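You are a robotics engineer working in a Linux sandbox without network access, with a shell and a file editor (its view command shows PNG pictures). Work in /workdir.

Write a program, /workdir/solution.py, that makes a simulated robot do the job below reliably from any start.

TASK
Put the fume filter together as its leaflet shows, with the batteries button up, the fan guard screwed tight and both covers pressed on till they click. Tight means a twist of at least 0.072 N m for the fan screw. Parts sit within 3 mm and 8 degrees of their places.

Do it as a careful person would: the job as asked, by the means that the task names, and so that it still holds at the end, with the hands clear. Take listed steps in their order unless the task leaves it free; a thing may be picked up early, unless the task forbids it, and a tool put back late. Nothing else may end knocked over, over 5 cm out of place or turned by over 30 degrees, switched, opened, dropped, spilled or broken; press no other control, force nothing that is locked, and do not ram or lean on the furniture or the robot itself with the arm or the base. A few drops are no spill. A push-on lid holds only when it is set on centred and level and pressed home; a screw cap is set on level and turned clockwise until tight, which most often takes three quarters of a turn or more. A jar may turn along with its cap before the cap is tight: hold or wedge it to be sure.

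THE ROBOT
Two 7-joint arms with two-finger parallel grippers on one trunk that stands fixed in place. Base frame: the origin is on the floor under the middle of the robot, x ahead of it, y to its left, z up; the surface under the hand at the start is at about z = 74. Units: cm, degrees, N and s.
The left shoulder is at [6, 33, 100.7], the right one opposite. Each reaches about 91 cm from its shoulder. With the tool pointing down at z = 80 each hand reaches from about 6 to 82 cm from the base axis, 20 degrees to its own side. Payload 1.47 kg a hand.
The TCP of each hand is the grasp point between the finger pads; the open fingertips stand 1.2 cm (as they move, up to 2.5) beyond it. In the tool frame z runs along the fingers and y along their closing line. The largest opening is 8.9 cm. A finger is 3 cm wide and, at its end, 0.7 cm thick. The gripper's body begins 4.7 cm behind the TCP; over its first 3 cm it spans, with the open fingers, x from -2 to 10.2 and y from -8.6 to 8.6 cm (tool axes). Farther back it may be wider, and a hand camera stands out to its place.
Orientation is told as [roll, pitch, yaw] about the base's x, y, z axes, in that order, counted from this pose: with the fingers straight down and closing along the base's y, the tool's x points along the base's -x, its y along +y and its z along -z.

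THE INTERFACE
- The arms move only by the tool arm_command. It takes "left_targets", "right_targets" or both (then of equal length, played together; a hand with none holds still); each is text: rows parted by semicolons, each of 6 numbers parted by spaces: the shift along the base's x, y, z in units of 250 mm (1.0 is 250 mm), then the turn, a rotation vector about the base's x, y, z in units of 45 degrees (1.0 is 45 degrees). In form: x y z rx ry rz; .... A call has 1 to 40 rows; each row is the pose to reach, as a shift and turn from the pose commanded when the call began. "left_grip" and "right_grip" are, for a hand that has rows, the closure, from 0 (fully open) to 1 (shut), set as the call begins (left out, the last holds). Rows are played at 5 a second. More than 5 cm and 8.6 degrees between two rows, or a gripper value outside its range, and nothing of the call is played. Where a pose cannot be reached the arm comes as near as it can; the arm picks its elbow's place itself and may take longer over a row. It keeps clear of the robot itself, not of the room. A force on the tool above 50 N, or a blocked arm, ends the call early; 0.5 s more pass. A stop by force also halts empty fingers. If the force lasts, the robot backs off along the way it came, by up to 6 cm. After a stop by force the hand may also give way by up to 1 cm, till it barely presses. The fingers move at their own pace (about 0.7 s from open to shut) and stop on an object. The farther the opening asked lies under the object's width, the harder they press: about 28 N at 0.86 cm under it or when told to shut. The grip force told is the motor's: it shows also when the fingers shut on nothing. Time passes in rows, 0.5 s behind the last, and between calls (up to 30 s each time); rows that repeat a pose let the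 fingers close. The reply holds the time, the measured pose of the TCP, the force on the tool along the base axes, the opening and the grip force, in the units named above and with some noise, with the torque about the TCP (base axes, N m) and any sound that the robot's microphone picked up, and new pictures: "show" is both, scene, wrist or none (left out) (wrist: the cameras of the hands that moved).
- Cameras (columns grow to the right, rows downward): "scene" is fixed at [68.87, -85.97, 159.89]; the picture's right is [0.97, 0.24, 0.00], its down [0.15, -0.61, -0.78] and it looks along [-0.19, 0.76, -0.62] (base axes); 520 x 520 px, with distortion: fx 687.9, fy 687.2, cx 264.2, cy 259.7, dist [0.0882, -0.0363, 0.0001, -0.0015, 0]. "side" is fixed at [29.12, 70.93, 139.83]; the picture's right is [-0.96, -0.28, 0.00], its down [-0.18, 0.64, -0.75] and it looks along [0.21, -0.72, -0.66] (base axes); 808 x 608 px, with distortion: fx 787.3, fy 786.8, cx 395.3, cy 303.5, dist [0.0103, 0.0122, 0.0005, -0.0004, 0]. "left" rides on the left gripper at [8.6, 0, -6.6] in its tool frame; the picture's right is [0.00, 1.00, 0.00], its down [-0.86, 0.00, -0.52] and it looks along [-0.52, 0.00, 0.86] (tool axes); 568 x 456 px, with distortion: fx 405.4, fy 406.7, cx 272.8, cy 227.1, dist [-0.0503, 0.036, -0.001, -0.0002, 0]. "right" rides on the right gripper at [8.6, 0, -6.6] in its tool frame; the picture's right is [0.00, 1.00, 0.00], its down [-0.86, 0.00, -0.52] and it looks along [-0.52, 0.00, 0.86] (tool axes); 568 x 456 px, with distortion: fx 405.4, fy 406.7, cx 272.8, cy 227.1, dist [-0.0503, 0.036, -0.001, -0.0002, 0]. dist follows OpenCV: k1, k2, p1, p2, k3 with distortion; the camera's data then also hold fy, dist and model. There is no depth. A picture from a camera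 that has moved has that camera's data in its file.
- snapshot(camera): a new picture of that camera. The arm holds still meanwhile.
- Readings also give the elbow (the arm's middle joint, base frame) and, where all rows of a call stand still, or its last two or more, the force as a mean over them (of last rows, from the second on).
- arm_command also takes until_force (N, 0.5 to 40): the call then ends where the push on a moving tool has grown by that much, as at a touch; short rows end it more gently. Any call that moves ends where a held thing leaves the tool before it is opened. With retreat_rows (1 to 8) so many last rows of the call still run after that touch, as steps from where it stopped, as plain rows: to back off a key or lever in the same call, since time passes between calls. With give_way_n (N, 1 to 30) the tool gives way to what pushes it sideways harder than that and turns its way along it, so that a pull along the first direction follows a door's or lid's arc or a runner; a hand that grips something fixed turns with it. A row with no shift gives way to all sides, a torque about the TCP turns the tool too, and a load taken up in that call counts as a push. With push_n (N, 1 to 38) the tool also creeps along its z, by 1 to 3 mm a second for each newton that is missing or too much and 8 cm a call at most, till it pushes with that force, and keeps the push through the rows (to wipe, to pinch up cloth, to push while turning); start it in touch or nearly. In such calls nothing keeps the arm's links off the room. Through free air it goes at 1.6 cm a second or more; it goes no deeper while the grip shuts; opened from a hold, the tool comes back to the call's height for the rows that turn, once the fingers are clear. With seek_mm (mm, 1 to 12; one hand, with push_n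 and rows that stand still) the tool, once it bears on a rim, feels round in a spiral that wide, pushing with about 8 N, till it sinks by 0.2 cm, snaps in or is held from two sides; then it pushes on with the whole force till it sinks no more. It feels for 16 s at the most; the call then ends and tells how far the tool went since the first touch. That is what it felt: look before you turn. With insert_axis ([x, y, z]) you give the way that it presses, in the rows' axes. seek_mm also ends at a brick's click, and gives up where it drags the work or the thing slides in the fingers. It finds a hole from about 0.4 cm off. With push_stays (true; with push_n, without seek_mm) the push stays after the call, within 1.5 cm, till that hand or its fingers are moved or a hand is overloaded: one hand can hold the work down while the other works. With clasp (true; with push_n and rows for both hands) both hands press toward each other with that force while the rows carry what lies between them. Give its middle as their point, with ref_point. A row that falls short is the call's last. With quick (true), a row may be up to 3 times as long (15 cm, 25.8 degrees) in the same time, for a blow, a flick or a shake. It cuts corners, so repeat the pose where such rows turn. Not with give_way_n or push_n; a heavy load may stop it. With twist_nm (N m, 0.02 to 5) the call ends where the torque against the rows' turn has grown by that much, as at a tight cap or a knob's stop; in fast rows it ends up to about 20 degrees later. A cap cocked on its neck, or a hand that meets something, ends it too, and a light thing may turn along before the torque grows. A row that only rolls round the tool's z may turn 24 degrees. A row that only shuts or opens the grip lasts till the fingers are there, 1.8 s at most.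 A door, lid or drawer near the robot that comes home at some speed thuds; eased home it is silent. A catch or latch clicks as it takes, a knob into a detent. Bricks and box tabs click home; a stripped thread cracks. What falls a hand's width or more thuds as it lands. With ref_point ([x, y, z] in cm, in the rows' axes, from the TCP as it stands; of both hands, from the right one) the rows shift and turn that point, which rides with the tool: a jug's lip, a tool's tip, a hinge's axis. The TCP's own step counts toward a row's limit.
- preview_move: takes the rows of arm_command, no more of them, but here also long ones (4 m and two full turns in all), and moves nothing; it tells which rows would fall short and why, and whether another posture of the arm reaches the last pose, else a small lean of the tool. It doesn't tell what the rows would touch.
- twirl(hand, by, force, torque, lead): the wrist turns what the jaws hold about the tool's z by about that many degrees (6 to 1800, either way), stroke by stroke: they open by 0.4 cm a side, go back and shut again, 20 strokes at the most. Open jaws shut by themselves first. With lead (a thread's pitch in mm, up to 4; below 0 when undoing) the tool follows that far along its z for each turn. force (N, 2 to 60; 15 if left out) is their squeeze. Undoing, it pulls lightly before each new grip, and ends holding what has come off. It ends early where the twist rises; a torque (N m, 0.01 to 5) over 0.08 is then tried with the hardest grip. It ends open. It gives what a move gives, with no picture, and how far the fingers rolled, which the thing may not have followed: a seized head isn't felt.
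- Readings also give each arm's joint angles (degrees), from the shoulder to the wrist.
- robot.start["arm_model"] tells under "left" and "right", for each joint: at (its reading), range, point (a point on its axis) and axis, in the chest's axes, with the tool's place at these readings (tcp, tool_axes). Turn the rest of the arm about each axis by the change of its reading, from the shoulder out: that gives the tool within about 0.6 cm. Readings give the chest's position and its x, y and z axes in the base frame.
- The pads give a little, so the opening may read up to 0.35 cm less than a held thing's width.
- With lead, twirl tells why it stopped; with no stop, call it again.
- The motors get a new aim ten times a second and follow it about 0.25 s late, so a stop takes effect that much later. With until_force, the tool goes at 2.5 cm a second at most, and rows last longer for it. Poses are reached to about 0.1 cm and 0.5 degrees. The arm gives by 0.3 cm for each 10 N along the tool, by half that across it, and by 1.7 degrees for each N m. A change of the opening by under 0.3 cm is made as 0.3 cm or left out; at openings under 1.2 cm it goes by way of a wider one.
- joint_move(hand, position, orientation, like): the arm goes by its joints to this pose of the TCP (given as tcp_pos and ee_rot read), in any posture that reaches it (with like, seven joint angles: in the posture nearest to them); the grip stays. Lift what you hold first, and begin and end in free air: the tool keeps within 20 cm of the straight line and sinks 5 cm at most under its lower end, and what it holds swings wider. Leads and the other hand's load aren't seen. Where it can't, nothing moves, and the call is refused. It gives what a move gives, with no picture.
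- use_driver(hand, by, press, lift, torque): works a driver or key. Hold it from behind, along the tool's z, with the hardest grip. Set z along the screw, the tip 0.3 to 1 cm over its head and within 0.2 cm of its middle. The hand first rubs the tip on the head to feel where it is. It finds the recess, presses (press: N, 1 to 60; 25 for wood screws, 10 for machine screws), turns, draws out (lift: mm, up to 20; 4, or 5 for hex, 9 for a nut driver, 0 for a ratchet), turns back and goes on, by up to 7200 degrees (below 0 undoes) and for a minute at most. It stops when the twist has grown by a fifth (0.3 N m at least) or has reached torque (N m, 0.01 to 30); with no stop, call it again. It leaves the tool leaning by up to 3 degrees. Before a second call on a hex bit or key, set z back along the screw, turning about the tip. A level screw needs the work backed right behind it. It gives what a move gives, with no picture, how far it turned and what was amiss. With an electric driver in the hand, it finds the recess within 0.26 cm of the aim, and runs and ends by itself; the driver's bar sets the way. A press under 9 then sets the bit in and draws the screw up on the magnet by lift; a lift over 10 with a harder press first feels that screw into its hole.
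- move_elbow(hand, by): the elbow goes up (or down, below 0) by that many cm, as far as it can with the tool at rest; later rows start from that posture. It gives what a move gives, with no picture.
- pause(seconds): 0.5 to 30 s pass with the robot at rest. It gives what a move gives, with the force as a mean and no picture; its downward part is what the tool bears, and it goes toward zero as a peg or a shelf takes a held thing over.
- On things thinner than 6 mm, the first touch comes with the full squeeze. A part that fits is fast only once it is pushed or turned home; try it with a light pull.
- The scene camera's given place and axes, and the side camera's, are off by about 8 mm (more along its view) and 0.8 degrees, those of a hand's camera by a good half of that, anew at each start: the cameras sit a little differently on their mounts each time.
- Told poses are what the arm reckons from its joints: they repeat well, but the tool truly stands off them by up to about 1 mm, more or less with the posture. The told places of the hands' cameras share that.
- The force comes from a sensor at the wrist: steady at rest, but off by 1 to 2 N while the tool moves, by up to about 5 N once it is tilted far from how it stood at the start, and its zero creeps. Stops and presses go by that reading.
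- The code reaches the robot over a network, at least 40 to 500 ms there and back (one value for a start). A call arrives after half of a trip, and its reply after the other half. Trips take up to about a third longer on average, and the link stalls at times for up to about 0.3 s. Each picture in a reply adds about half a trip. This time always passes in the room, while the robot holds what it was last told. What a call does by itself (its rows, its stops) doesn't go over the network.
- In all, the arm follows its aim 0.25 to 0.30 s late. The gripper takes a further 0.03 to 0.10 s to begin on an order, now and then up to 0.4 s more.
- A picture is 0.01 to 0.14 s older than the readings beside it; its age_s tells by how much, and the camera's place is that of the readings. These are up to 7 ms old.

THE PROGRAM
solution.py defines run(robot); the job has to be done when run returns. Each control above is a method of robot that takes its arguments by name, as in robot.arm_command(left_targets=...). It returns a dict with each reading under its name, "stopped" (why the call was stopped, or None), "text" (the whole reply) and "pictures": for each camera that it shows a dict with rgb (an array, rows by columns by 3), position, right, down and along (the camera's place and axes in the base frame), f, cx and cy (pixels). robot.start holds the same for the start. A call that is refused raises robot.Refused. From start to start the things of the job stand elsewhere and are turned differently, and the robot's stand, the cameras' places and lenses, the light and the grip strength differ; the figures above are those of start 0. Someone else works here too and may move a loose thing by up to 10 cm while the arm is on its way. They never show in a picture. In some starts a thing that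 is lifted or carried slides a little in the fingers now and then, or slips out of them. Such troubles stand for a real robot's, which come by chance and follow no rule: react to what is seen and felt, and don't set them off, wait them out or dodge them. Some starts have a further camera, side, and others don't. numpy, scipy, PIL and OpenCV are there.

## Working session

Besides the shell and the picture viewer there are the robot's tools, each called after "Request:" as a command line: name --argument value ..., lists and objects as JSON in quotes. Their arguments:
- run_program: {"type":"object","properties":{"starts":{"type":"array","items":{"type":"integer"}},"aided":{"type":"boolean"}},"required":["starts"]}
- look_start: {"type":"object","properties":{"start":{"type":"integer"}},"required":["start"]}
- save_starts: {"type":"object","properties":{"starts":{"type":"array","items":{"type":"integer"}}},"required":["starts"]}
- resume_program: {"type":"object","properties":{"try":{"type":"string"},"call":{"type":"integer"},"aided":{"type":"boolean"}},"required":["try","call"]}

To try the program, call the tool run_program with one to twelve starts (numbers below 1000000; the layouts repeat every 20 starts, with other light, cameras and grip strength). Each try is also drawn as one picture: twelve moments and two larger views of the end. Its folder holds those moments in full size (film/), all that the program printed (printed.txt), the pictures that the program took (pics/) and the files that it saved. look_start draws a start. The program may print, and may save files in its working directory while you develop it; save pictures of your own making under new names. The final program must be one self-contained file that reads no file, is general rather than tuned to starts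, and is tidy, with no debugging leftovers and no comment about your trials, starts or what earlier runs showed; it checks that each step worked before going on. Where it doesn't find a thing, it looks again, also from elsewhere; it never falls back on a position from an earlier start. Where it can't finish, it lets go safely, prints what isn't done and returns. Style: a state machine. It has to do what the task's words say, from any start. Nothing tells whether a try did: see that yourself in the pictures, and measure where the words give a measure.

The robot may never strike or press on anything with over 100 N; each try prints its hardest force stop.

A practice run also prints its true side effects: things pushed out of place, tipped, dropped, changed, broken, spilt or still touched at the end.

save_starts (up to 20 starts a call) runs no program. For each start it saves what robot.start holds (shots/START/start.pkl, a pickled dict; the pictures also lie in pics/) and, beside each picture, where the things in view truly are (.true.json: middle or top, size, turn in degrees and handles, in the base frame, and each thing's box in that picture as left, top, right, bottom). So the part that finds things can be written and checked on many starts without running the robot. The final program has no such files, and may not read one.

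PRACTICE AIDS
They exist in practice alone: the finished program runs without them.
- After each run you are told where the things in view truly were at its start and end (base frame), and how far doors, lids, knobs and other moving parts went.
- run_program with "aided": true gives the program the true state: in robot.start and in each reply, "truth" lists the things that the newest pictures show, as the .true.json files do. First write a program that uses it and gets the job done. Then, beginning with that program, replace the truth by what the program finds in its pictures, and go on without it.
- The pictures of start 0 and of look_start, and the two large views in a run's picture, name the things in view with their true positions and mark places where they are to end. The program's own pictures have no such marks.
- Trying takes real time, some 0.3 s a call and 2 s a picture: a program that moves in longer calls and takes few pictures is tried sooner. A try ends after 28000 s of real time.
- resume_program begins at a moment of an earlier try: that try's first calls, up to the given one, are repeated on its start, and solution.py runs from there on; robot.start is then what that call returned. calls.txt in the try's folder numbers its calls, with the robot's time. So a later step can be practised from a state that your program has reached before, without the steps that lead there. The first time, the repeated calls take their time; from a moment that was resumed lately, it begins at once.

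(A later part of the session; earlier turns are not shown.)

```bash
cd /workdir; sed -n 331,611p src/i_job.py
```

```text
    def take(self):
        """Goes to the part by sight, grips it and lifts it."""
        transfer, rig, planner = self.transfer, self.rig, self.planner(self.part)
        rig.use(transfer.hand)
        arm = self.arm
        self.world.mishaps.append(transfer)
        if self.then is State.FIT and self.step.holder and transfer.grip.tilt > 1:
            self.aim_at_holder()
        arm.set_opening(transfer.opening)
        rig.travel(planner.hover(transfer.take, transfer.opening))
        located, self.located = self.located, None
        if not self.sight(1.0) and self.part is not located:  # something may hide it from here
            raise Trouble("the part is not where it was")
        if planner.room_to_take(transfer.hand, transfer.take, transfer.grip.width, transfer.opening) < 0.08:
            self.setbacks += 0.5
            return State.PLAN
        if arm.feel(raised(transfer.take, 0.5), 4, 1.0):
            raise Trouble("the fingers met something")
        self.sight(0.4)
        if self.part.kind is SCREW and transfer.grip.tilt > 1:  # so low that the fingertips touch what it lies on
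            arm.steer(raised(transfer.take, 0.3), 2)
            if arm.feel(raised(arm.aim, -0.6), 2, 0.15):
                transfer.pose = raised(transfer.pose, arm.tool[2, 3] - transfer.take[2, 3])
        else:
            arm.steer(transfer.take, 1, until_force=4)
        note("at take", six(inverse(transfer.take) @ arm.tool))  #DEV
        rig.grasp(transfer)
        self.world.mishaps.clear()
        if self.then is State.DRIVE:  # it is to go back turned as it stands
            transfer.goal = frame(Z, (inverse(self.world.housing) @ rig.held)[:3, 1], STAND[:3, 3])
        arm.glide(raised(arm.aim, 4.0 if self.part.kind is DRIVER else 3.0), 1.5)
        return self.then

    def set_down(self):
        """Stands the held part on a free place."""
        rig = self.rig
        goal = self.world.housing @ self.transfer.goal
        rig.come_down(rig.carrying(goal, 1.5))
        self.arm.glide(rig.carrying(goal, 0.9), 0.5, until_force=3)
        if rig.lower(goal, 2, beyond=0.9) > (0.8 if rig.hold_seen else 2.5):  # unseen, it may hang askew
            self.world.obstacles += rig.part.kind.boxes.at(goal).grown(1.0)
            raise Trouble("something is in the way")
        rig.release()
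        self.setbacks += 0.5
        rig.rise()
        return State.PLAN if self.inspect(self.part) else State.LOCATE

    def drag(self):
        """Drags a part that cannot be gripped where it lies, with the shut fingertips on its top."""
        transfer, rig = self.transfer, self.rig
        way = (self.world.housing @ transfer.goal - transfer.pose)[:3, 3]
        rig.use(transfer.hand)
        arm = self.arm
        self.world.mishaps.append(transfer)
        arm.set_opening(0)
        rig.travel(self.planner(self.part).hover(transfer.take, 0))
        self.sight(1.0)
        if arm.feel(raised(transfer.take, 0.6), 4, 1.0):
            raise Trouble("the fingers met something")
        arm.feel(raised(transfer.take, -0.6), 2, 0.15)
        arm.play([arm.aim] * 3, push_n=2)
        arm.glide(shift(*way) @ arm.aim, 0.3, push_n=2)
        self.part.pose = shift(*way / 2) @ self.part.pose
        self.setbacks += 0.5
        rig.rise()
        arm.set_opening(OPEN)
        return State.LOCATE

    def aim_point(self, view):
        """The pose at which the held part is to be let go, as a view from over the seat shows it."""
        world, step, load = self.world, self.step, self.rig.load.at(view.tool).grown(0.1)
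        if step.holder:
            moved = world.holder_shift(step, [view], self.part, load) if view.tool[2, 2] < -0.98 else None
            return (np.eye(4) if moved is None else moved) @ world.housing @ self.transfer.goal
        world.follow([view], self.part, load)
        goal = world.housing @ self.transfer.goal
        if step.kind is SCREW:
            hole = world.screw_hole(goal, [view], load)
            if hole is None:
                raise Trouble("the guard is not seen in its seat")
            goal = placed_at(goal, hole - (step.entry + SCREW_TIP) * Z)
        return goal

    def fit(self):
        """Brings the held part over its seat, aims by sight, lowers it by feel and lets go."""
        rig, arm, step = self.rig, self.arm, self.step
        rim = step.entry - step.fall
        for _ in range(3):
            view = rig.come_down(rig.carrying(self.world.housing @ self.transfer.goal, rim + 1.0))
            if not rig.hold_seen and step.kind is not DRIVER:  # the driver has no other place to go
                raise Trouble("the part is not seen in the fingers")
            goal = self.aim_point(view)
            if Space(self.world, arm.hand, self.part).room(rig.carrying(goal, step.slack), arm.width) < 0:
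                raise Trouble("the part has slid too far in the fingers")
            arm.steer(rig.carrying(goal, rim + 0.25), until_force=4)
            note("aimed", six(shift(*-goal[:3, 3]) @ rig.held @ inverse(goal) @ shift(*goal[:3, 3])))  #DEV
            if rig.held[2, 3] > goal[2, 3] + rim + 1.0:
                raise Trouble("something is in the way")
            arm.sounds = ""
            if (self.peck if step.kind in THIN else self.insert)(goal, rim):
                return self.let_go(goal)
            arm.glide(raised(arm.aim, max(0.3, goal[2, 3] + rim + 1.0 - rig.held[2, 3])), 1.0)
        raise Trouble("the part does not go in")

    def insert(self, goal, rim):
        """Lowers the held part into its seat, feeling round where it is caught. Returns whether it is in."""
        rig, arm, slack = self.rig, self.arm, self.step.slack
        if rig.lower(goal, 3, rim) < slack:
            return True
        arm.look()  #DEV
        sunk = arm.play([arm.aim], push_n=8, seek_mm=2.5)
        note("sought", six(shift(*-goal[:3, 3]) @ rig.held @ inverse(goal) @ shift(*goal[:3, 3])), arm.reading["text"].split("chest axes")[1][70:])  #DEV
        snapped = sunk and self.part.kind in COVERS and rig.held[2, 3] < goal[2, 3] + 0.6
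        return snapped or rig.lower(goal, 3, rim) < slack

    def peck(self, goal, rim):
        """Lowers a thin part at one spot after another, till it finds its hole: dragged about, it would
        turn in the fingers. Returns whether it is in."""
        rig, arm = self.rig, self.arm
        ahead = frame(Z, arm.tool[:3, 1])[:3, :2]
        for spot in PECKS:
            if spot.any():
                arm.look()  #DEV
                arm.glide(raised(arm.aim, goal[2, 3] + rim + 0.4 - rig.held[2, 3]), 0.5)
                arm.steer(rig.carrying(shift(*ahead @ spot) @ goal, rim + 0.2), 2)
                note("peck", six(shift(*-goal[:3, 3]) @ rig.held @ inverse(goal) @ shift(*goal[:3, 3])))  #DEV
            if rig.lower(goal, 2, rim, -0.1) < self.step.slack:
                return True
        return False

    def let_go(self, goal):
        """Lets go of the part in its seat: a thin one once it bears on something, a cover after a push."""
        rig, arm, kind = self.rig, self.arm, self.part.kind
        if kind in THIN:
            rig.lower(goal, 1.5)
        clicked = kind in COVERS and arm.press((12, 22, 28))
        rig.release()
        if kind is SCREW and not self.detour:
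            self.run_down(goal)
        arm.glide(raised(arm.aim, 5), 2.0)
        return self.step_done() if clicked else State.PRESS if kind in COVERS else State.CHECK

    def run_down(self, screw):
        """Turns a screw that stands on its thread with the fingers, till it is snug."""
        arm = self.arm
        head = np.r_[screw[:2, 3], self.part.pose[2, 3] + HEAD]
        start = frame(-Z, arm.tool[:3, 1], head + (fingertip(0.9) - 0.1) * Z)
        arm.steer(start, 2)
        tell(self.robot, arm, "before")  #DEV
        arm.call("twirl", hand=arm.hand, by=1800, lead=PITCH, torque=SNUG)
        arm.commanded = arm.told
        tell(self.robot, arm, "twirl")  #DEV

    def press(self):
        """Presses a part that has not gone home yet, with the shut fingers on its middle."""
        rig, arm, step = self.rig, self.arm, self.step
        top = place(self.world.housing @ step.seat, step.kind.size[2] / 2 * Z)
        pose = placed_at(facing(arm.hand, 90), top + fingertip(0) * Z)
        step.presses += 1
        rig.rise()
        arm.set_opening(0)
        rig.travel(raised(pose, 4))
        arm.sounds = ""
        pushes = (20, 30, 38) if step.kind in COVERS else (8,)
        home = arm.feel(raised(pose, -0.6), 3) and (arm.press(pushes) or arm.tool[2, 3] - pose[2, 3] < 0.15)
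        arm.glide(raised(pose, 6), 2.0)
        arm.set_opening(OPEN)
        if not home:
            raise Trouble("the part does not go home")
        return self.step_done() if step.kind in COVERS else State.CHECK

    def check(self):
        """Sees whether the part that was let go is in its seat."""
        if not self.is_seated(self.step, self.part, [self.arm.look()]):
            raise Trouble("the part is not seen in its seat")
        return self.step_done()

    def step_done(self):
        if self.detour:
            self.setbacks += 0.5
        elif self.part.kind is DRIVER and self.loose_screws:
            self.setbacks += 1
            for step in self.loose_screws:
                if not self.is_seated(step, step.part, self.rig.views_of(step.part.pose[:3, 3])):
                    self.take_back(step)
        else:
            self.part.pose = self.world.housing @ self.step.seat
            self.part.fitted, self.step.part = True, self.part
            self.setbacks, self.survey_due = self.redone, self.redone + 3
        self.part = self.transfer = None
        return State.PLAN

    # ----- screws

    def drive(self):
        """Tightens the screws with the driver in the hand; it then goes back into its stand."""
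        self.then = State.FIT
        for step in self.loose_screws:
            for _ in range(4):
                if step.tight or not self.aim_driver(step.part.pose):
                    break
                step.tight = self.turn_screw()
        return self.then

    def aim_driver(self, screw):
        """Sets the driver's tip over the head of the screw at a pose. Returns whether that could be done."""
        rig, arm, world, planner = self.rig, self.arm, self.world, self.planner(self.part)
        head = place(screw, -SCREW_TIP * Z)
        hover = planner.pointing(arm.hand, head + 2.1 * Z, rig.hold)
        if hover is None:
            return False
        view = rig.come_down(hover)
        if not rig.hold_seen or angle_between(rig.hold[:3, 2], -Z) > 4.5:
            return False
        load = rig.load.at(view.tool).grown(0.1)
        world.follow([view], self.part, load)
        hole = world.screw_hole(screw, [view], load)
        if hole is None:
            return False
        pose = planner.pointing(arm.hand, np.r_[hole[:2], head[2] + 0.7], rig.hold)
        note("driver hold", six(rig.hold @ turn(X, 180)))  #DEV
        if pose is None or abs(rig.hold[0, 3]) > MOST_OFF_AXIS:
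            return False
        arm.steer(pose, until_force=4)
        return True

    def turn_screw(self):
        """Drives the screw under the driver's tip. Returns whether it ends all the way down and tight."""
        rig, arm = self.rig, self.arm
        start, slack = arm.aim, arm.read("wrist_torque")[2]
        stopped = arm.call("use_driver", hand=arm.hand, by=3600, press=10, lift=4, torque=TIGHTENING)
        arm.commanded = arm.told
        note(arm.reading["text"].split("chest axes")[1][70:], "tip", place(inverse(self.world.housing) @ rig.held, DRIVER_TIP * Z))  #DEV
        down = abs(place(rig.held, DRIVER_TIP * Z)[2] - self.world.level(TIGHT_TIP)) < 0.3
        arm.unwind(slack)  # a bit that is twisted in the recess would lift the housing along
        for _ in range(3):
            arm.glide(raised(arm.aim, 0.25), 0.1, 2)
        rig.rise(4)
        arm.swing(within_reach(arm.hand, placed_at(start, arm.aim[:3, 3])))
        return down and "twist has grown" in (stopped or "")

    # ----- setbacks and the end

    def recover(self):
        """Sets a held part down for a new grip, where that can be done; else looks for the part again."""
        rig = self.rig
        if not self.calibrated:
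            return State.CALIBRATE
        self.world.in_doubt |= self.step is not None and self.step.kind is GUARD
        if rig.part and not self.arm.gripped:
            rig.lose()
        rig.rise()
        if not rig.part:
            self.arm.set_opening(OPEN)
            return State.LOCATE if self.part else State.PLAN
        self.transfer.take, self.transfer.pose = self.arm.tool, rig.held
        planner, step = self.planner(rig.part), self.next_step(rig.part)
        if step in RACK_STEPS and self.then is State.FIT and not self.detour:  # it goes back where it stood
            self.detour, self.transfer.goal = step, placed_at(self.transfer.goal, step.seat[:3, 3] + step.fall * Z)
            return State.FIT
        transfer = first(planner.putting(self.transfer, goals) for rest in rig.part.kind.rests
                         if rig.part.kind is not DRIVER for goals in planner.placings(step, rest))
        if transfer:
            self.transfer, self.then, self.detour = transfer, State.SET_DOWN, None
        return self.then

    def finish(self):
        """Lets go of what is still held, where it bears on something, and takes the hand aside."""
        rig = self.rig
        if rig.part and self.arm.gripped:
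            self.arm.feel(raised(self.arm.aim, self.world.level(TABLE_TOP) - rig.held[2, 3]), 3, 1.0)
            rig.release()
        rig.part = None
        if self.calibrated:
            rig.rise()
            rig.travel(parked(self.arm.hand))
        return State.END


def run(robot):
    Job(robot).run()
```

```bash
cd /workdir; cat src/g_planning.py
```

```text
# --------------------------------------------------------------------------- planning

TRAVEL_HEIGHT = 6.7  # over the board: clear of any part that stands on it
CARRYING_STEP = 3.0  # from one row to the next


class Space:
    """The room that one hand has among the things."""

    def __init__(self, world, hand, without=None):
        self.world, self.hand = world, hand
        self.things = world.things(without) + world.obstacles
        if not any(part.kind is DRIVER for part in world.parts):
            self.things += DRIVER.boxes.at(world.housing @ STAND)
        self.solids = self.things + (BENCH_BOXES + UNSEEN_BOXES).at(world.housing) + TRUNK
        self.bulky = self.things + OTHER_SHOULDER[hand].grown(3)

    def room(self, tool, width, load=Boxes(), enough=1.0):
        """The gap that hand, load and arm keep beyond their margins; -inf out of reach."""
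        reached = posture(self.hand, tool)
        if reached is None:
            return -math.inf
        width = round(width, 1)
        room = (finger_boxes(width) + load).at(tool).gap(self.things, enough)
        if room > 0:
            room = min(room, hand_boxes(width).at(tool).gap(self.solids, enough + 0.4) - 0.4)
        if room > 0:
            room = min(room, arm_boxes(reached[1], tool).gap(self.bulky, enough + 1) - 1)
        return room

    def room_along(self, poses, width, load=Boxes()):
        room = 1.0
        for pose in poses:
            room = min(room, self.room(pose, width, load))
            if room <= 0:
                break
        return room

    def arc(self, start, end, count):
        """So many poses on the tool's way from start to end when the joints turn evenly."""
        first, last = (posture(self.hand, pose)[0] for pose in (start, end))
        return [forward(self.hand, first + share * (last - first))[0] for share in np.arange(1, count + 1) / count]

    def between(self, start, end):
        """Poses on the straight way from start to end, turning as the joints would;
        None where the arm cannot follow them."""
        if any(posture(self.hand, pose) is None for pose in (start, end)):
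            return None
        count = math.ceil(max(distance(start, end) / CARRYING_STEP, 1e-6))
        while True:
            poses = [placed_at(turned, shifted[:3, 3]) for turned, shifted
                     in zip(self.arc(start, end, count)[:-1], straight(start, end, count))] + [end]
            swing = max(swivel(a, b) for a, b in zip([start] + poses, poses))
            if swing < 8:
                break
            count = math.ceil(count * swing / 7.5)
        postures = [posture(self.hand, pose) for pose in [start] + poses]
        if any(reached is None for reached in postures):
            return None
        return poses if np.abs(np.diff([angles for angles, _ in postures], axis=0)).max() < 30 else None

    def swings(self, start, leg, width):
        """As few poses of a leg as will do when the joints swing from each to the next."""
        arc, half = self.arc(start, leg[-1], len(leg)), len(leg) // 2
        if not half or (min(pose[2, 3] for pose in arc) > min(start[2, 3], leg[-1][2, 3]) - 0.8
                        and max(map(distance, arc, leg)) < 14
                        and self.room_along(arc, width) > 0.7 * self.room_along(leg, width)):
            return leg[-1:]
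        return self.swings(start, leg[:half], width) + self.swings(leg[half - 1], leg[half:], width)

    def route(self, start, end, width, load=Boxes()):
        """Legs of poses that lead from start to end over the things, or None."""
        if posture(self.hand, end) is None:
            return None
        wanted = 0.7 * max(0.01, min(self.room(pose, width, load) for pose in (start, end)))
        shoulder = np.array([6.0, 33 * SIDE[self.hand], 0.0])
        low = [(finger_boxes(round(width, 1)) + load).at(pose).corners()[..., 2].min()
               for pose in (start, end)]
        ways = sorted(itertools.product((0, 3, 6, 10, 15), (0, 4, 9, 16)), key=sum)
        for rise, back in ways:
            level = self.world.level(BOARD_TOP + TRAVEL_HEIGHT + rise)
            stops = [raised(pose, max(0.0, level - under)) for pose, under in zip((start, end), low)]
            stops = [shift(*back * unit((shoulder - pose[:3, 3]) * (1, 0.5, 0))) @ pose for pose in stops]
            if len(load.middles) and not rise + back:
                stops[0] = self.sloped(start, stops[0], (end - start)[:2, 3], width, load)
            legs = [self.between(a, b) for a, b in zip([start] + stops, stops + [end])
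                    if not np.allclose(a, b, atol=1e-3)]
            if None not in legs and all(self.room_along(leg, width, load) >= wanted for leg in legs):
                return legs
        return None

    def sloped(self, start, top, way, width, load):
        """The top of a climb from start, moved along a way as far as the slope leaves ample room."""
        for share in (0.6, 0.3):
            moved = shift(*share * way) @ top
            slope = straight(start, moved, 1 + int(distance(start, moved)))
            if self.room_along([start] + slope, width, load) > 0.9:
                return moved
        return top


def straight(start, end, count):
    """So many poses on the shortest way from start to end, the last at end."""
    spin, way = rotation_vector(end @ inverse(start)), end[:3, 3] - start[:3, 3]
    return [placed_at(nudge(np.r_[0, 0, 0, spin * share]) @ start, start[:3, 3] + way * share)
            for share in np.arange(1, count + 1) / count]


def squared(kind, hold):
    """How a part at this pose in the tool ends up once the pads have centred and aligned it."""
    own = np.abs(hold[1, :3]).argmax()
    across = kind.is_round and abs(hold[1, 2]) < 0.75
    old = hold[:3, 2 if kind.is_round else own]
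    new = old * (1, 0, 1) if across else Y * np.sign(old[1])
    point = place(hold, HEAD * Z * (kind is SCREW and across))
    return shift(*point * (1, 0, 1)) @ turn(np.cross(old, new) + 1e-12, angle_between(old, new)) @ shift(*-point) @ hold


@dataclass
class Transfer:
    """How one hand takes a part and puts it somewhere."""
    hand: str
    part: Part
    grip: Grip
    pose: np.ndarray  # the part's pose, or a turn of it that looks the same
    take: np.ndarray  # the tool's pose when the fingers shut
    opening: float
    cost: float
    goal: np.ndarray = None  # where the part is to be let go, in the housing's frame

    @property
    def hold(self):
        return squared(self.part.kind, inverse(self.take) @ self.pose)


class Planner:
    """Finds grips and places for one part."""

    def __init__(self, world, part, tools):
        self.world, self.part, self.kind, self.tools = world, part, part.kind, tools
        self.spaces = {hand: Space(world, hand, part) for hand in HANDS}
        self.ground = world.lying(part) + BENCH_BOXES.at(world.housing)

    def deepest(self, pose, grip, floor=None):
        """How deep the fingers may go on the part at a pose before they meet the floor under it."""
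        tool, width = pose @ grip.tool(0), round(grip.width, 1)
        if tool[2, 2] > -0.3:
            return -math.inf
        tips = place(tool, tip_corners(width))
        gap = (tips[:, 2] - (floor or self.ground.tops(tips))).min()
        return min(grip.most, (gap - (0.0 if self.kind is SCREW else 0.17)) / -tool[2, 2])

    def hover(self, take, opening):
        """The tool's pose from which the part is looked at first."""
        hover = take @ shift(z=-6.5)
        lowest = finger_boxes(round(opening, 1)).at(hover).corners()[..., 2].min()
        return raised(hover, max(0.0, self.world.level(BOARD_TOP + TRAVEL_HEIGHT) - lowest))

    def room_to_take(self, hand, take, width, opening):
        space = self.spaces[hand]
        return min(space.room_along([take] + straight(take, self.hover(take, opening), 3), opening),
                   0.2 + space.room_along([take, raised(take, 3.0)], width))

    def effort(self, hand, pose):
        """A cost for poses far from where the hand is, near the end of its reach, or tried in vain."""
        angles = posture(hand, pose)[0]
        tight = np.clip(1 - np.minimum(angles - JOINT_RANGE[:, 0], JOINT_RANGE[:, 1] - angles) / 15, 0, 1)
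        now = self.tools[hand]
        vain = sum(0.3 + (distance(pose, tried.take) < 1.5 and swivel(pose, tried.take) < 20)
                   for tried in self.world.mishaps if tried.hand == hand)
        return 0.6 * tight.sum() + min(distance(pose, now), 10) / 60 + min(swivel(pose, now), 90) / 300 + vain

    def taking(self, hand, pose, grip, most):
        """The best way to take the part at a pose with a grip, at most so deep; None if there is none."""
        ways = []
        if self.kind.is_round and abs(pose[2, 2]) < 0.99:
            pose = frame(pose[:3, 2], np.cross(Z, pose[:3, 2]), pose[:3, 3])
        for variant in (pose @ spin for spin in self.kind.turns):
            roll = abs(variant[2] @ grip.pose[:, 1])
            if roll > (0.3 if self.kind.is_round else 0.45):
                continue
            depth = min(most, self.deepest(variant, grip))
            if depth < grip.least:
                continue
            take = variant @ grip.tool(depth)
            sideways, across, _ = np.abs(place(inverse(take) @ variant, self.kind.hull)).T
            span = 2 * across[sideways < 2.5].max()
            for spare in (1.8, 0.9):
                opening = min(OPEN, max(grip.width, span) + spare)
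                room = self.room_to_take(hand, take, grip.width, opening)
                if room > 0.2:
                    cost = grip.cost + 2.8 - room - spare + most - depth + 3 * roll + self.effort(hand, take)
                    ways.append(Transfer(hand, self.part, grip, variant, take, opening, cost))
                if room > 0.2 or room == -math.inf:
                    break
        return cheapest(ways)

    def putting(self, transfer, goals):
        """The transfer with the best of the goals, or None where the hand has no room at any."""
        space, hold, width, ways = self.spaces[transfer.hand], transfer.hold, transfer.grip.width, []
        for goal in goals:
            put = goal @ inverse(hold)
            above = straight(put, raised(put, min(3.5 + self.kind.size[2], 8.0)), 3)
            room = min(space.room(put, width), space.room_along([put] + above, min(OPEN, width + 0.7)))
            if room > 0.08:
                ways.append(replace(transfer, goal=inverse(self.world.housing) @ goal,
                                    cost=transfer.cost + 1 - room + self.effort(transfer.hand, put) / 2))
        return cheapest(ways)

    def takings(self, pose, grips, goal, floor):
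        """For each grip and hand, the best way to take the part at a pose for a goal over a floor."""
        for grip in sorted(grips, key=lambda grip: grip.cost):
            most = self.deepest(goal, grip, self.world.level(floor))
            if most >= grip.least:
                yield from filter(None, (self.taking(hand, pose, grip, most) for hand in HANDS))

    def fitting(self, step, pose=None):
        """The best transfer straight to a step's seat, or None."""
        goal = self.world.housing @ raised(step.seat, step.fall)
        goals = [goal @ spin for spin in self.kind.turns if spin[2, 2] > 0]
        takings = self.takings(self.part.pose if pose is None else pose,
                               [grip for grip in self.kind.grips if grip.fits], goal, step.floor)
        return cheapest(self.putting(transfer, goals) for transfer in takings)

    def pointing(self, hand, point, hold):
        """The tool's pose that has the driver's tip at a point: upright if the arm reaches that,
        else leaning a little; None if it does not reach there."""
        axis = np.cross(Z, inward(hand, shift(*point)))
        for lean in range(9):
            attitude = turn(axis, lean) @ facing(hand, 90)
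            pose = placed_at(attitude, point - attitude[:3, :3] @ place(hold, DRIVER_TIP * Z))
            if self.spaces[hand].room_along([pose, raised(pose, 2.5)], DRIVER.size[1]) > 0:
                return pose
        return None

    def driving(self, screws):
        """The best way to take the driver from behind, by a hand that reaches these screws; or None."""
        ways, points = [], [place(screw, (over - SCREW_TIP) * Z) for screw in screws for over in (0.7, 2.1)]
        for hand, grip in itertools.product(HANDS, (grip for grip in DRIVER.grips if grip.tilt < 1)):
            transfer = self.part.pose[2, 2] > 0.98 and self.taking(hand, self.part.pose, grip, grip.most)
            poses = [self.pointing(hand, point, transfer.hold) for point in points] if transfer else [None]
            if all(pose is not None for pose in poses):
                lean = max(angle_between(pose[:3, 2], -Z) for pose in poses)
                ways.append(replace(transfer, cost=transfer.cost + lean, goal=STAND))
        return cheapest(ways)

    def spots(self, rest):
        """Free places on the board for the part in a rest, the roomiest near the housing first."""
        things, found, spots = self.spaces["right"].things, [], []
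        probe = Boxes.rod(0.5, 0.2, 3.0)
        reach = np.linalg.norm(place(rest, self.kind.hull)[:, :2], axis=1).max()
        for x, y in itertools.product(range(-27, 28, 3), range(-18, 8, 3)):
            spot = self.world.housing @ shift(x, y, BOARD_TOP)
            room = probe.at(spot).gap(things, 9.0) - reach
            if room > 0.6:
                found.append((math.hypot(x, y + 12) / 6 - min(room, 4.5), spot))
        for _, spot in sorted(found, key=lambda entry: entry[0]):
            if all(distance(spot, other) > 5 for other in spots):
                spots.append(spot)
        return spots[:8]

    def turned(self, spot, rest):
        """The part's poses on a spot, in a rest."""
        return [spot @ turn(Z, yaw) @ self.kind.resting(rest) for yaw in range(0, 360, 30)]

    def prospect(self, step, spot, pose):
        """What the next transfer would cost from a pose on a spot: from a handy rest to the seat, else to a
        rest that is nearer upright."""
        if abs(pose[2, 2] - self.kind.rests[0][2, 2]) < 0.5:
            transfer = self.fitting(step, pose)
        else:
            groups = [self.turned(spot, rest) for rest in self.kind.rests if 0.5 < rest[2, 2] - pose[2, 2] < 1.5]
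            transfer = first(self.putting(transfer, goals) for goals in groups
                             for transfer in self.takings(pose, self.kind.grips, goals[0], BOARD_TOP))
        return transfer.cost if transfer else math.inf

    def placings(self, step, rest):
        """For each free spot, the poses in a rest in which the part would be good to be had there."""
        period = 12 if abs(rest[2, 2]) < 0.99 else 1 if self.kind.is_round else 6
        for spot in self.spots(rest):
            poses = self.turned(spot, rest)
            costs = [self.prospect(step, spot, pose) for pose in poses[:period]]
            good = [pose for pose, cost in zip(poses, itertools.cycle(costs)) if cost < min(costs) + 0.5]
            if good:
                yield good

    def staging(self, step):
        """A transfer to a free place from which the part is better to be had, or None."""
        board = raised(self.world.housing, BOARD_TOP)
        for grips, rest in itertools.product((self.kind.grips, self.kind.spares), self.kind.rests):
            takings = list(self.takings(self.part.pose, grips, board @ self.kind.resting(rest), BOARD_TOP))
            takings = sorted(takings, key=lambda transfer: transfer.cost)[:60]
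            for goals in self.placings(step, rest) if takings else ():
                puttings = filter(None, (self.putting(transfer, goals) for transfer in takings))
                if transfer := cheapest(itertools.islice(puttings, 6)):
                    return transfer
        return None

    def touches(self):
        """Poses of the tool with the shut fingertips on the part's top, and how awkward each is."""
        points, boxes = place(self.part.pose, self.kind.hull), self.part.boxes
        top = points[points[:, 2] > points[:, 2].max() - 0.15].mean(0)
        leans = [UPRIGHT] + [turn(axis, lean) for lean in (14, 28) for axis in compass(8)]
        for lean, yaw, offset in itertools.product(leans, range(0, 360, 30), (0 * X, X, -X, 0.4 * Y, -0.4 * Y)):
            pose = placed_at(lean @ turn(Z, yaw) @ DOWN, top) @ shift(*offset - fingertip(0) * Z)
            while finger_boxes(0).at(pose).gap(boxes) < -0.05:
                pose = raised(pose, 0.1)
            if finger_boxes(0).at(pose).gap(self.ground) > 0.1:
                yield pose, swivel(lean, UPRIGHT) / 30 + 0.5 * offset.any()

    def dragging(self):
        """The best way to drag the part toward more room, by the shut fingertips on its top; or None."""
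        core, paths, drags = self.part.boxes.grown(-0.15), [], []
        outward = unit(self.part.pose[:3, 3] - place(self.world.housing, (0, -12, BOARD_TOP)))
        for way in compass(16):
            path = [shift(*share * way * (1.5 if self.kind.is_round else 3.0)) for share in (0, 0.1, 0.3, 0.6, 1)]
            gaps = [core.at(moved).gap(self.ground, 0.05) for moved in path]
            if min(gaps) > gaps[0] - 0.04:
                paths.append((outward @ way - 2 * core.at(path[-1]).gap(self.spaces["right"].things), path))
        for (touch, awkward), hand in itertools.product(self.touches(), HANDS):
            space = self.spaces[hand]
            room = space.room_along([touch, raised(touch, 3)], 0)
            for cost, path in sorted(paths, key=lambda entry: entry[0]) if room > 0.1 else ():
                if space.room_along([moved @ touch for moved in path[2:]], 0) > 0.1:
                    cost += awkward + self.effort(hand, touch) - room
                    drags.append(Transfer(hand, self.part, None, self.part.pose, touch, 0.0, cost,
                                          inverse(self.world.housing) @ path[-1] @ self.part.pose))
                    break
        return cheapest(drags)


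def first(transfers):
    return next(filter(None, transfers), None)


def cheapest(transfers):
    return min(filter(None, transfers), key=lambda transfer: transfer.cost, default=None)
```

```bash
cd /workdir; cat src/h_arm.py; cat tmp/dev.py
```

```text
# --------------------------------------------------------------------------- moving

class Arm:
    """One arm: keeps track of the commanded pose and moves by absolute poses."""

    def __init__(self, robot, hand):
        self.robot, self.hand, self.mount = robot, hand, Mount()
        self.reading = robot.start
        self.commanded = self.told
        self.gripped = None  # the opening at which the fingers stopped on a part
        self.sounds = ""

    def read(self, name):
        return self.reading[f"{self.hand}_{name}"]

    @property
    def told(self):
        pose = shift(*self.read("tcp_pos"))
        pose[:3, :3] = Rotation.from_euler("xyz", self.read("ee_rot"), degrees=True).as_matrix()
        return pose @ DOWN

    @property
    def tool(self):
        return self.mount.base @ self.told @ self.mount.tool

    @property
    def aim(self):
        return self.mount.base @ self.commanded @ self.mount.tool

    @property
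    def width(self):
        return self.read("grip_width")

    def as_told(self, pose):
        return inverse(self.mount.base) @ pose @ inverse(self.mount.tool)

    def call(self, control, **arguments):
        self.reading = getattr(self.robot, control)(**arguments)
        self.sounds += str(self.reading.get("heard") or "")
        if self.gripped and self.width < self.gripped - 0.3:
            self.gripped, self.commanded = None, self.told
            raise Trouble("the part has left the fingers")
        return self.reading["stopped"]

    def play(self, poses, opening=None, **options):
        """Plays poses as rows. Returns why the call was stopped, or None."""
        poses = [self.as_told(pose) for pose in poses]
        rows = [np.r_[(pose[:3, 3] - self.commanded[:3, 3]) / 25,
                      rotation_vector(pose @ inverse(self.commanded)) / 45] for pose in poses]
        options[f"{self.hand}_targets"] = ";".join(" ".join(f"{v:.6f}" for v in row) for row in rows)
        if opening is not None:
            options[f"{self.hand}_grip"] = float(np.clip(1 - opening / OPEN, 0, 1))
        stopped = self.call("arm_command", **options)
        strayed = stopped or distance(self.told, poses[-1]) > 1.5 or "push_n" in options
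        self.commanded = self.told if strayed else poses[-1]
        return stopped

    def glide(self, target, step=3.0, rest=0, **options):
        """Goes straight to a pose, step cm a row, and stays there for rest rows."""
        count = math.ceil(max(distance(target, self.aim) / step, swivel(target, self.aim) / 7, 1e-6))
        return self.play(straight(self.aim, target, min(count, 40 - rest)) + [target] * rest, **options)

    def follow(self, legs):
        """Plays the legs of a route, coming to rest at each corner."""
        poses = [pose for leg in legs for pose in leg + leg[-1:]]
        for first in range(0, len(poses), 40):
            stopped = self.play(poses[first:first + 40])
            if stopped:
                return stopped
        return None

    def steer(self, target, steps=3, **options):
        """Goes to a pose in a few calls, each making up for what the one before fell short."""
        for pose in straight(self.tool, target, steps):
            stopped = self.glide(pose @ inverse(self.tool) @ self.aim, 0.5, **options)
            if stopped:
                return stopped
        return None

    def feel(self, target, force, step=0.5):
        """Goes to a pose, or as far as a touch: a stop past which a further go does not get."""
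        for go in range(4):
            before = self.tool
            if not self.glide(target, step, until_force=force):
                return False
            if go and distance(before, self.tool) < 0.1:
                break
        return True

    def press(self, pushes):
        """Presses straight along the tool, ever harder, till something is heard to snap, and eases off.
        Returns whether it snapped."""
        if "snap" in self.sounds:
            return True
        for push in pushes:
            self.play([self.aim] * 8, push_n=push, give_way_n=2)
            if "snap" in self.sounds:
                break
        for less in (push / 2, 2):
            self.play([self.aim] * 8, push_n=less, give_way_n=1)
        return "snap" in self.sounds

    def unwind(self, slack):
        """Rests, and lets the tool turn the way that it is twisted, till that torque is back near a slack one."""
        self.play([self.aim] * 4)
        for _ in range(4):
            twist = self.read("wrist_torque")[2] - slack
            note("twist", twist)  #DEV
            if abs(twist) < 0.03:
                return
            self.play([self.aim @ turn(Z, -0.5 * np.sign(twist))] * 3)

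    def set_opening(self, opening):
        self.gripped = None
        self.play([self.aim], opening)

    def swing(self, target):
        """Goes by the joints to a pose in free air. Unlike rows, this ends in the posture that was planned."""
        told, reached = self.as_told(target), posture(self.hand, target)
        if reached is None:
            raise NoWay("the arm does not reach there")
        angles = Rotation.from_matrix((told @ inverse(DOWN))[:3, :3]).as_euler("xyz", degrees=True)
        stopped = self.call("joint_move", hand=self.hand, position=told[:3, 3].tolist(),
                            orientation=angles.tolist(), like=reached[0].tolist())
        self.commanded = self.told if stopped else told
        return stopped

    def look(self):
        return View(self.robot.snapshot(camera=self.hand)["pictures"][self.hand], self.told, self.width, self.mount)


GLANCES = ((0, 0), (90, 0), (90, 50), (180, 10), (45, 15), (135, 15), (90, 31), (0, 15), (45, -10))


def parked(hand):
    return placed_at(facing(hand, 60), (28, SIDE[hand] * 50, 105))


class Rig:
    """The two arms at the bench: one works while the other waits aside."""

    def __init__(self, robot, world):
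        self.world = world
        self.arms = {hand: Arm(robot, hand) for hand in HANDS}
        self.arm = self.arms["right"]
        self.part = self.hold = None  # the part in the fingers, and its pose in the tool
        self.hold_seen = False        # whether the last look bore that pose out

    @property
    def load(self):
        return self.part.kind.boxes.at(self.hold) if self.part else Boxes()

    @property
    def held(self):
        return self.arm.tool @ self.hold

    def use(self, hand):
        if hand != self.arm.hand:
            self.travel(parked(self.arm.hand))
            self.arm = self.arms[hand]

    def rise(self, more=0.0):
        """Goes straight up until the fingers and their load are over the parts."""
        lowest = (finger_boxes(round(self.arm.width, 1)) + self.load).at(self.arm.tool).corners()[..., 2].min()
        way = self.world.level(BOARD_TOP + TRAVEL_HEIGHT + more) - lowest
        if way > 0.1:
            self.arm.glide(raised(self.arm.aim, way), 2.0)

    def straighten(self):
        """Rows may have swung the elbow aside: it comes back high over the things, as the tool sinks meanwhile."""
        arm = self.arm
        usual = posture(arm.hand, arm.aim)
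        aside = 70.0 if usual is None else np.abs(usual[0] - arm.read("joint angles")).max()
        if aside > 12:
            self.rise(min(aside / 10, 7))
            with contextlib.suppress(arm.robot.Refused):
                arm.swing(arm.aim if posture(arm.hand, arm.aim) else parked(arm.hand))

    def travel(self, goal):
        """Goes to a pose over the things: with a load on a straight way, else by the joints."""
        arm, space = self.arm, Space(self.world, self.arm.hand, self.part)
        if not self.part:
            self.straighten()
        elif not posture(arm.hand, arm.aim):
            self.rise()
            arm.glide(within_reach(arm.hand, arm.aim))
        legs = space.route(arm.aim, goal, arm.width, self.load)
        if legs is None and not self.part:
            self.rise(5)
            arm.swing(parked(arm.hand))
            legs = space.route(arm.aim, goal, arm.width)
        if legs is None:
            raise NoWay("the arm finds no way")
        stopped = arm.follow(legs) if self.part else any(self.sweep(leg, space) for leg in legs)
        if stopped or distance(arm.tool, goal) > 0.8 or swivel(arm.tool, goal) > 3:
            raise Trouble("the arm was stopped on its way")

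    def sweep(self, leg, space):
        """Goes along a leg by the joints; where that is refused, by rows. Returns whether it was stopped."""
        arm = self.arm
        try:
            return any(arm.swing(pose) for pose in space.swings(arm.aim, leg, arm.width))
        except arm.robot.Refused:
            nearest = np.argmin([distance(pose, arm.aim) + swivel(pose, arm.aim) for pose in leg])
            return arm.glide(leg[nearest]) or arm.follow([leg[nearest:]])

    def outlook(self, hand, yaw, pitch, point, away):
        """A free pose from which the hand's camera sees a point from about so far; or None."""
        space = Space(self.world, hand)
        for more in range(0, 10, 2):
            pose = aimed_at(facing(hand, yaw, pitch), point, away + more)
            lowest = (finger_boxes(OPEN) + hand_boxes(OPEN)).at(pose).corners()[..., 2].min()
            if lowest > self.world.level(BOARD_TOP + TRAVEL_HEIGHT) and space.room(pose, OPEN) > 0.6:
                return pose
        return None

    def views_from(self, hand, poses):
        self.use(hand)
        views = []
        for pose in poses:
            with contextlib.suppress(NoWay):
                self.travel(pose)
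                views.append(self.arm.look())
        return views

    def views_of(self, point, away=19):
        """Up to four views of a point from different sides, by the hand that is best placed for it."""
        poses = {hand: [self.outlook(hand, yaw, pitch, point, away) for yaw, pitch in GLANCES] for hand in HANDS}
        hand = max(HANDS, key=lambda hand: 2 * sum(pose is not None for pose in poses[hand][:4])
                   + 1.5 * (hand == self.arm.hand) + SIDE[hand] * point[1] / 20)
        return self.views_from(hand, [pose for pose in poses[hand] if pose is not None][:4])

    def grasp(self, transfer):
        """Shuts the fingers on a part and checks that they hold it as planned."""
        arm, kind, width = self.arm, transfer.part.kind, transfer.grip.width
        hold = squared(kind, inverse(arm.tool) @ transfer.pose)
        arm.set_opening(0.0 if kind in (SCREW, DRIVER) else width - 0.9)
        least = width - 0.4 if kind is not SCREW else 0.8 if transfer.grip.fits else 0.35
        if not least < arm.width < width + (0.4 if kind is not SCREW or transfer.grip.fits else 1.5):
            arm.set_opening(transfer.opening)
            raise Trouble("the fingers missed the part")
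        if kind is DRIVER and (arm.width > 3.27) != (abs(hold[1, 1]) > 0.7):  # its sides look much alike
            hold, transfer.goal = hold @ turn(Z, 90), transfer.goal @ turn(Z, 90)
        arm.gripped, self.part, self.hold = arm.width, transfer.part, hold

    def driver_fit(self, views, guess):
        """The best fit of the held driver, which leans ever more between the pads as it works."""
        tool = views[-1].tool
        ray = frame(guess[:3, 3] - views[-1].eye, tool[:3, 1], tool[:3, 3])
        fits = [fit_pose(views, DRIVER.edges, ray @ shift(0.3 * k) @ turn(Y, lean) @ inverse(ray) @ guess,
                         (0.3, 0.03, 0.15, 0.2, 3, 6), NEAR, pivot=tool)
                for k in range(-6, 7) for lean in (0, -4, 4, -8, 8)]
        return max(fits, key=lambda fit: fit.share_within(1.3))

    def screw_fit(self, views, guess):
        """The best fit of the held screw, moved only in the ways that the camera can tell."""
        from_above, head, found = abs(self.hold[2, 2]) > 0.98, guess @ shift(z=HEAD), []
        spreads = (0.15, 0.02, 0.02, 3, 2, 0.1) if from_above else (0.02, 0.02, 0.15, 3, 0.1, 0.1)
        for lean, along in itertools.product((0, -6, 6, -12, 12), (0, -0.2, 0.2)):
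            start = head @ shift(*along * (X if from_above else Z)) @ turn(X, lean) @ shift(z=-HEAD)
            fit = fit_pose(views, SCREW.edges, start, spreads, NEAR[1:], pivot=head)
            found.append((fit.share_within(1.3) - 0.004 * abs(lean) - 0.4 * abs(along), fit))
        return max(found, key=lambda entry: entry[0])[1]

    def block_fit(self, views, guess):
        """The best fit of any other held part: as it was gripped, unless it has plainly slid between the pads."""
        tool, edges, views = views[-1].tool, self.part.kind.edges, [view.opened() for view in views]
        fit = fit_pose(views, edges, guess, (0.1, 0.03, 0.015, 0.2, 0.3, 0.2), HELD,
                       pivot=tool @ shift(z=fingertip(self.arm.width) - 0.8))
        if fit.share_within(2) > 0.87:
            return fit
        ray, found = frame(guess[:3, 3] - views[-1].eye, tool[:3, 1], guess[:3, 3]), [(fit.share_within(2) + 0.05, fit)]
        for across, along, spin in itertools.product(0.3 * np.arange(-3, 4), (0, -0.2, 0.35), (0, -5, 5, -10, 10)):
            start = ray @ shift(across, 0, along) @ turn(Y, spin) @ inverse(ray) @ guess
            fit = fit_pose(views, edges, start, (0.3, 0.03, 0.075, 0.2, 0.5, 0.2), HELD, pivot=ray)
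            found.append((fit.share_within(2) - 0.1 * distance(fit.pose, guess) - 0.015 * abs(spin), fit))
        note("slid?", round(found[0][0] - 0.05, 2), round(max(entry[0] for entry in found[1:]), 2))  #DEV
        return max(found, key=lambda entry: entry[0])[1]

    def check_hold(self, views):
        """Measures how the part sits in the fingers."""
        tool, kind = views[-1].tool, self.part.kind
        fit = {DRIVER: self.driver_fit, SCREW: self.screw_fit}.get(kind, self.block_fit)(views, tool @ self.hold)
        note("hold", kind.name, (inverse(tool) @ fit.pose)[:3, 3], six(inverse(tool) @ fit.pose @ inverse(self.hold))[3:], (inverse(tool) @ fit.pose - self.hold)[:3, 3], round(fit.share, 2), fit.count); show(views[-1], kind.edges, fit.pose, "hold")  #DEV
        self.hold_seen = fit.share > 0.3
        if self.hold_seen:
            self.hold = inverse(tool) @ fit.pose

    def come_down(self, tool):
        """Brings the held part down to a pose of the tool, and checks its hold in two views that show it
        before different grounds. Returns the view from that pose."""
        self.travel(raised(tool, 2.5))
        above = self.arm.look()
        self.arm.glide(tool, 1.0, until_force=5)
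        view = self.arm.look()
        self.check_hold([above.as_from(view), view])
        return view

    def carrying(self, pose, over=0.0):
        """The tool's pose that has the held part so far over a pose."""
        return raised(pose, over) @ inverse(self.hold)

    def lower(self, pose, force, rim=0.0, beyond=0.3):
        """Lowers the held part to a little beyond a pose, or till it bears on something; it creeps
        past a rim that lies so far over the pose. Returns how far over the pose it ends."""
        for over, step in ((max(rim - 0.3, -beyond), 0.06), (-beyond, 0.3)):
            way = pose[2, 3] + over - self.held[2, 3]
            if way < -0.1 and self.arm.feel(raised(self.arm.aim, way), force, step):
                break
        note("lowered", six(shift(*-pose[:3, 3]) @ self.held @ inverse(pose) @ shift(*pose[:3, 3])))  #DEV
        return self.held[2, 3] - pose[2, 3]

    def lose(self):
        """Takes note that the held part has fallen: it lies somewhere under the hand."""
        floor = self.world.floor(self.held[None, :3, 3], self.part)[0]
        self.part.pose = raised(self.held, floor + 1 - self.held[2, 3])
        self.part = self.hold = None

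    def release(self):
        self.part.pose = self.held
        self.arm.set_opening(np.clip(self.arm.width + 0.8, 1.8, OPEN))
        self.part = self.hold = None




import pickle, os, time, io
np.set_printoptions(precision=2, suppress=True, linewidth=200)
LOG = None
T0 = time.time()
CALLS = [0]
def note(*words):
    global LOG
    if LOG is None: LOG = open('log.txt', 'a')
    print(*words, file=LOG, flush=True)
def six(pose):
    return np.r_[pose[:3, 3], rotation_vector(pose)].round(2)
class Spy:
    def __init__(self, robot): self.robot, self.start, self.Refused = robot, robot.start, robot.Refused
    def __getattr__(self, control):
        def call(**arguments):
            try: r = getattr(self.robot, control)(**arguments)
            except self.Refused as e:
                CALLS[0] += 1; note(f'  #{CALLS[0]} REFUSED {control}', str(e)[:200]); raise
            CALLS[0] += 1
            if control == 'snapshot':
                if r.get('truth'):
                    with open('truth.pkl', 'ab') as f: pickle.dump((CALLS[0], r['truth']), f)
                note(f'  #{CALLS[0]} look {arguments["camera"]}'); return r
            hand = arguments.get('hand') or ('left' if 'left_targets' in arguments else 'right')
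            opts = {k.replace(hand + '_', ''): (round(float(v), 3) if isinstance(v, float) else v) for k, v in arguments.items() if not k.endswith('targets') and k not in ('position', 'orientation', 'like', 'hand')}
            rows = arguments.get(hand + '_targets', '').count(';') + 1
            extra = {k: v for k, v in r.items() if not k.startswith(('left_', 'right_', 'chest', 'stopped', 'right ', 'left ')) and k not in ('time', 'text', 'pictures', 'truth') and v}
            g = lambda n: r[hand + '_' + n]
            note(f"  #{CALLS[0]} t={r['time']:.1f} {hand[0]} {control[:9]} n={rows} {opts} p={g('tcp_pos')} r={g('ee_rot')} f={g('force')} w={g('grip_width')} j={np.round(g('joint angles')).astype(int).tolist()}", (r['stopped'] or '').split(';')[0][10:], extra or '')
            return r
        return call
_look = Arm.look
def look(self):
    view = _look(self); view.name = CALLS[0]; return view
Arm.look = look
SHOWN = []
def show(view, edges, pose, label):
    m = find_marks(view, edges, pose, 2, view.fingers())
    with open('shown.pkl', 'ab') as f:
        pickle.dump((view.name, label, view.project(place(pose, m.points)).astype(np.float32), view.project(pose[:3, 3]), view.width, pose), f)
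class Saver(pickle.Pickler):
    def persistent_id(self, o):
        if isinstance(o, Spy): return 'robot'
        if isinstance(o, Kind): return 'K' + o.name
        if any(o is r for r in RACK_STEPS): return 'R%d' % RACK_STEPS.index(o)
        if isinstance(o, State): return 'S' + o.name
        if isinstance(o, type) and o.__name__ in globals() and o.__module__ == Job.__module__: return 'C' + o.__name__
class Loader(pickle.Unpickler):
    robot = None
    def persistent_load(self, p):
        if p == 'robot': return self.robot
        return {'R': lambda n: RACK_STEPS[int(n)], 'K': lambda n: [k for k in KINDS if k.name == n][0], 'S': lambda n: State[n], 'C': lambda n: globals()[n]}[p[0]](p[1:])
def checkpoint(job):
    note(f'== {job.state.name} @{CALLS[0]} {job.step.kind.name if job.step else ""} setbacks={job.setbacks} cpu={time.process_time():.0f} wall={time.time()-T0:.0f}')
    for arm in job.rig.arms.values(): arm.reading = {k: v for k, v in arm.reading.items() if k not in ('pictures', 'truth')}
    with open('states.pkl', 'ab') as f:
        b = io.BytesIO(); Saver(b).dump(job); pickle.dump((CALLS[0], job.state.name, b.getvalue()), f)
def load_job(folder, call, robot=None, name=None):
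    with open(f'/workdir/runs/{folder}/states.pkl', 'rb') as f:
        while True:
            n, state, blob = pickle.load(f)
            if n == call and name in (None, state): break
    loader = Loader(io.BytesIO(blob)); loader.robot = robot
    return loader.load()
RESUME = None
def run(robot):
    robot = Spy(robot)
    if RESUME:
        job = load_job(*RESUME[:2], robot); CALLS[0] = RESUME[1]
        job.rig.arm.reading = robot.start
    else:
        job = Job(robot)
    try: job.run()
    except Exception:
        import traceback; note(traceback.format_exc()); raise
    note('END', f'cpu={time.process_time():.0f}')
MOST_SETBACKS = 7
Job.redone, Job.survey_due, World.obstacles, World.in_doubt, Step.presses = 0, 3, Boxes(), False, 0
Job.detour = None
def tell(robot, arm, label):
    text = arm.reading['text'].split('chest axes')[1][60:]
    r = robot.snapshot(camera=arm.hand)
    out = [f"{t['name'][-5:]} {t['centre']} y{t['yaw']:.0f} t{t.get('tilt')}" for t in r.get('truth') or () if any(k in t['name'] for k in ('screw', 'housing')) and 'driver' not in t['name']]
    note(label, repr(text[:300]), '|', '; '.join(out))
def upgrade(job):
    for old, new in zip(job.steps, leaflet_steps()): old.slack, old.entry, old.seat, old.fall, old.holder = new.slack, new.entry, new.seat, new.fall, new.holder
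    return job
_load_job = load_job
def load_job(*a, **k): return upgrade(_load_job(*a, **k))
Mount.lens = LENS
```

```bash
cd /workdir; sed -n 480,570p runs/059_start88/calls.txt | awk '{printf "%s %s %s | ", $1,$2,$4} END{print ""}'; ls runs/059_start88/pics | grep png | tail -30 | tr '\n' ' '; ls runs/059_start88; cat tmp/mont.py | head -40; cat tmp/fin.py
```

```text
480 832.0 arm_command | 481 832.9 arm_command | 482 834.6 arm_command | 483 836.1 arm_command | 484 837.0 arm_command | 485 837.8 arm_command | 486 838.7 arm_command | 487 840.5 arm_command | 488 841.9 arm_command | 489 843.3 arm_command | 490 845.0 arm_command | 491 845.8 arm_command | 492 846.7 arm_command | 493 847.6 arm_command | 494 849.4 arm_command | 495 850.6 arm_command | 496 851.5 arm_command | 497 852.4 arm_command | 498 853.2 arm_command | 499 855.3 arm_command | 500 856.6 arm_command | 501 857.5 arm_command | 502 858.4 arm_command | 503 859.3 arm_command | 504 861.1 arm_command | 505 862.6 arm_command | 506 863.5 arm_command | 507 864.4 arm_command | 508 865.2 arm_command | 509 867.2 arm_command | 510 868.6 arm_command | 511 869.5 arm_command | 512 871.0 arm_command | 513 871.1 snapshot | 514 872.8 arm_command | 515 873.0 snapshot | 516 874.6 arm_command | 517 875.5 arm_command | 518 876.5 arm_command | 519 878.5 arm_command | 520 879.9 arm_command | 521 881.3 arm_command | 522 882.1 arm_command | 523 883.0 arm_command | 524 883.9 arm_command | 525 886.3 arm_command | 526 887.8 arm_command | 527 888.7 arm_command | 528 889.6 arm_command | 529 890.5 arm_command | 530 892.8 arm_command | 531 894.0 arm_command | 532 894.9 arm_command | 533 895.8 arm_command | 534 896.7 arm_command | 535 899.1 arm_command | 536 900.6 arm_command | 537 901.5 arm_command | 538 902.4 arm_command | 539 903.3 arm_command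 | 540 905.2 arm_command | 541 906.6 arm_command | 542 907.6 arm_command | 543 908.5 arm_command | 544 909.5 arm_command | 545 911.8 arm_command | 546 913.5 arm_command | 547 914.3 arm_command | 548 915.2 arm_command | 549 916.1 arm_command | 550 918.3 arm_command | 551 919.8 arm_command | 552 920.6 arm_command | 553 921.5 arm_command | 554 922.4 arm_command | 555 924.6 arm_command | 556 926.0 arm_command | 557 926.9 arm_command | 558 927.8 arm_command | 559 928.6 arm_command | 560 930.9 arm_command | 561 932.3 arm_command | 562 933.5 arm_command | 563 935.0 arm_command | 564 935.1 snapshot | 565 936.8 arm_command | 566 936.9 snapshot | 567 938.4 arm_command | 568 939.4 arm_command | 569 940.2 arm_command | 570 943.2 arm_command | 
381_right.png 383_right.png 392_right.png 399_left.png 402_left.png 407_left.png 409_left.png 423_left.png 430_left.png 432_left.png 440_left.png 442_left.png 452_left.png 454_left.png 457_left.png 461_left.png 465_right.png 469_right.png 471_right.png 479_right.png 481_right.png 492_right.png 499_left.png 501_left.png 506_left.png 508_left.png 559_left.png 561_left.png 612_left.png 614_left.png calls.txt
film
film.png
pics
printed.txt
solution.py
import sys, cv2, numpy as np
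def mont(files, cols, scale=1.0, out='tmp/m.png', labels=None):
    ims=[cv2.imread(f) if isinstance(f,str) else f for f in files]
    ims=[cv2.resize(i,None,fx=scale,fy=scale,interpolation=cv2.INTER_AREA if scale<1 else cv2.INTER_CUBIC) for i in ims]
    h=max(i.shape[0] for i in ims); w=max(i.shape[1] for i in ims)
    rows=(len(ims)+cols-1)//cols
    M=np.zeros((rows*h,cols*w,3),np.uint8)
    for k,i in enumerate(ims):
        r,c=divmod(k,cols)
        M[r*h:r*h+i.shape[0],c*w:c*w+i.shape[1]]=i
        if labels: cv2.putText(M,str(labels[k]),(c*w+4,r*h+16),0,0.55,(0,0,255),2)
    cv2.imwrite(out,M)
if __name__=='__main__':
    mont(sys.argv[4:],int(sys.argv[2]),float(sys.argv[3]),sys.argv[1],[f.split('/')[-1][:-4] for f in sys.argv[4:]])
"""fin.py RUN... : for each run, two late wrist pictures and the end view"""
import sys,glob,os,cv2,numpy as np
rows=[]
for run in sys.argv[1:]:
    fs=sorted(glob.glob(f'/workdir/runs/{run}/pics/*.png'),key=lambda f:int(os.path.basename(f).split('_')[0]))
    T=[cv2.resize(cv2.imread(fs[k]),(340,273),interpolation=cv2.INTER_AREA) for k in (-6,-2)]
    film=cv2.imread(f'/workdir/runs/{run}/film.png'); T.append(cv2.resize(film[600:,:640],(437,273),interpolation=cv2.INTER_AREA))
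    cv2.putText(T[0],run,(3,14),0,.5,(0,0,255),1,16); rows.append(np.hstack(T))
cv2.imwrite('/workdir/tmp/m.png',np.vstack(rows))
```

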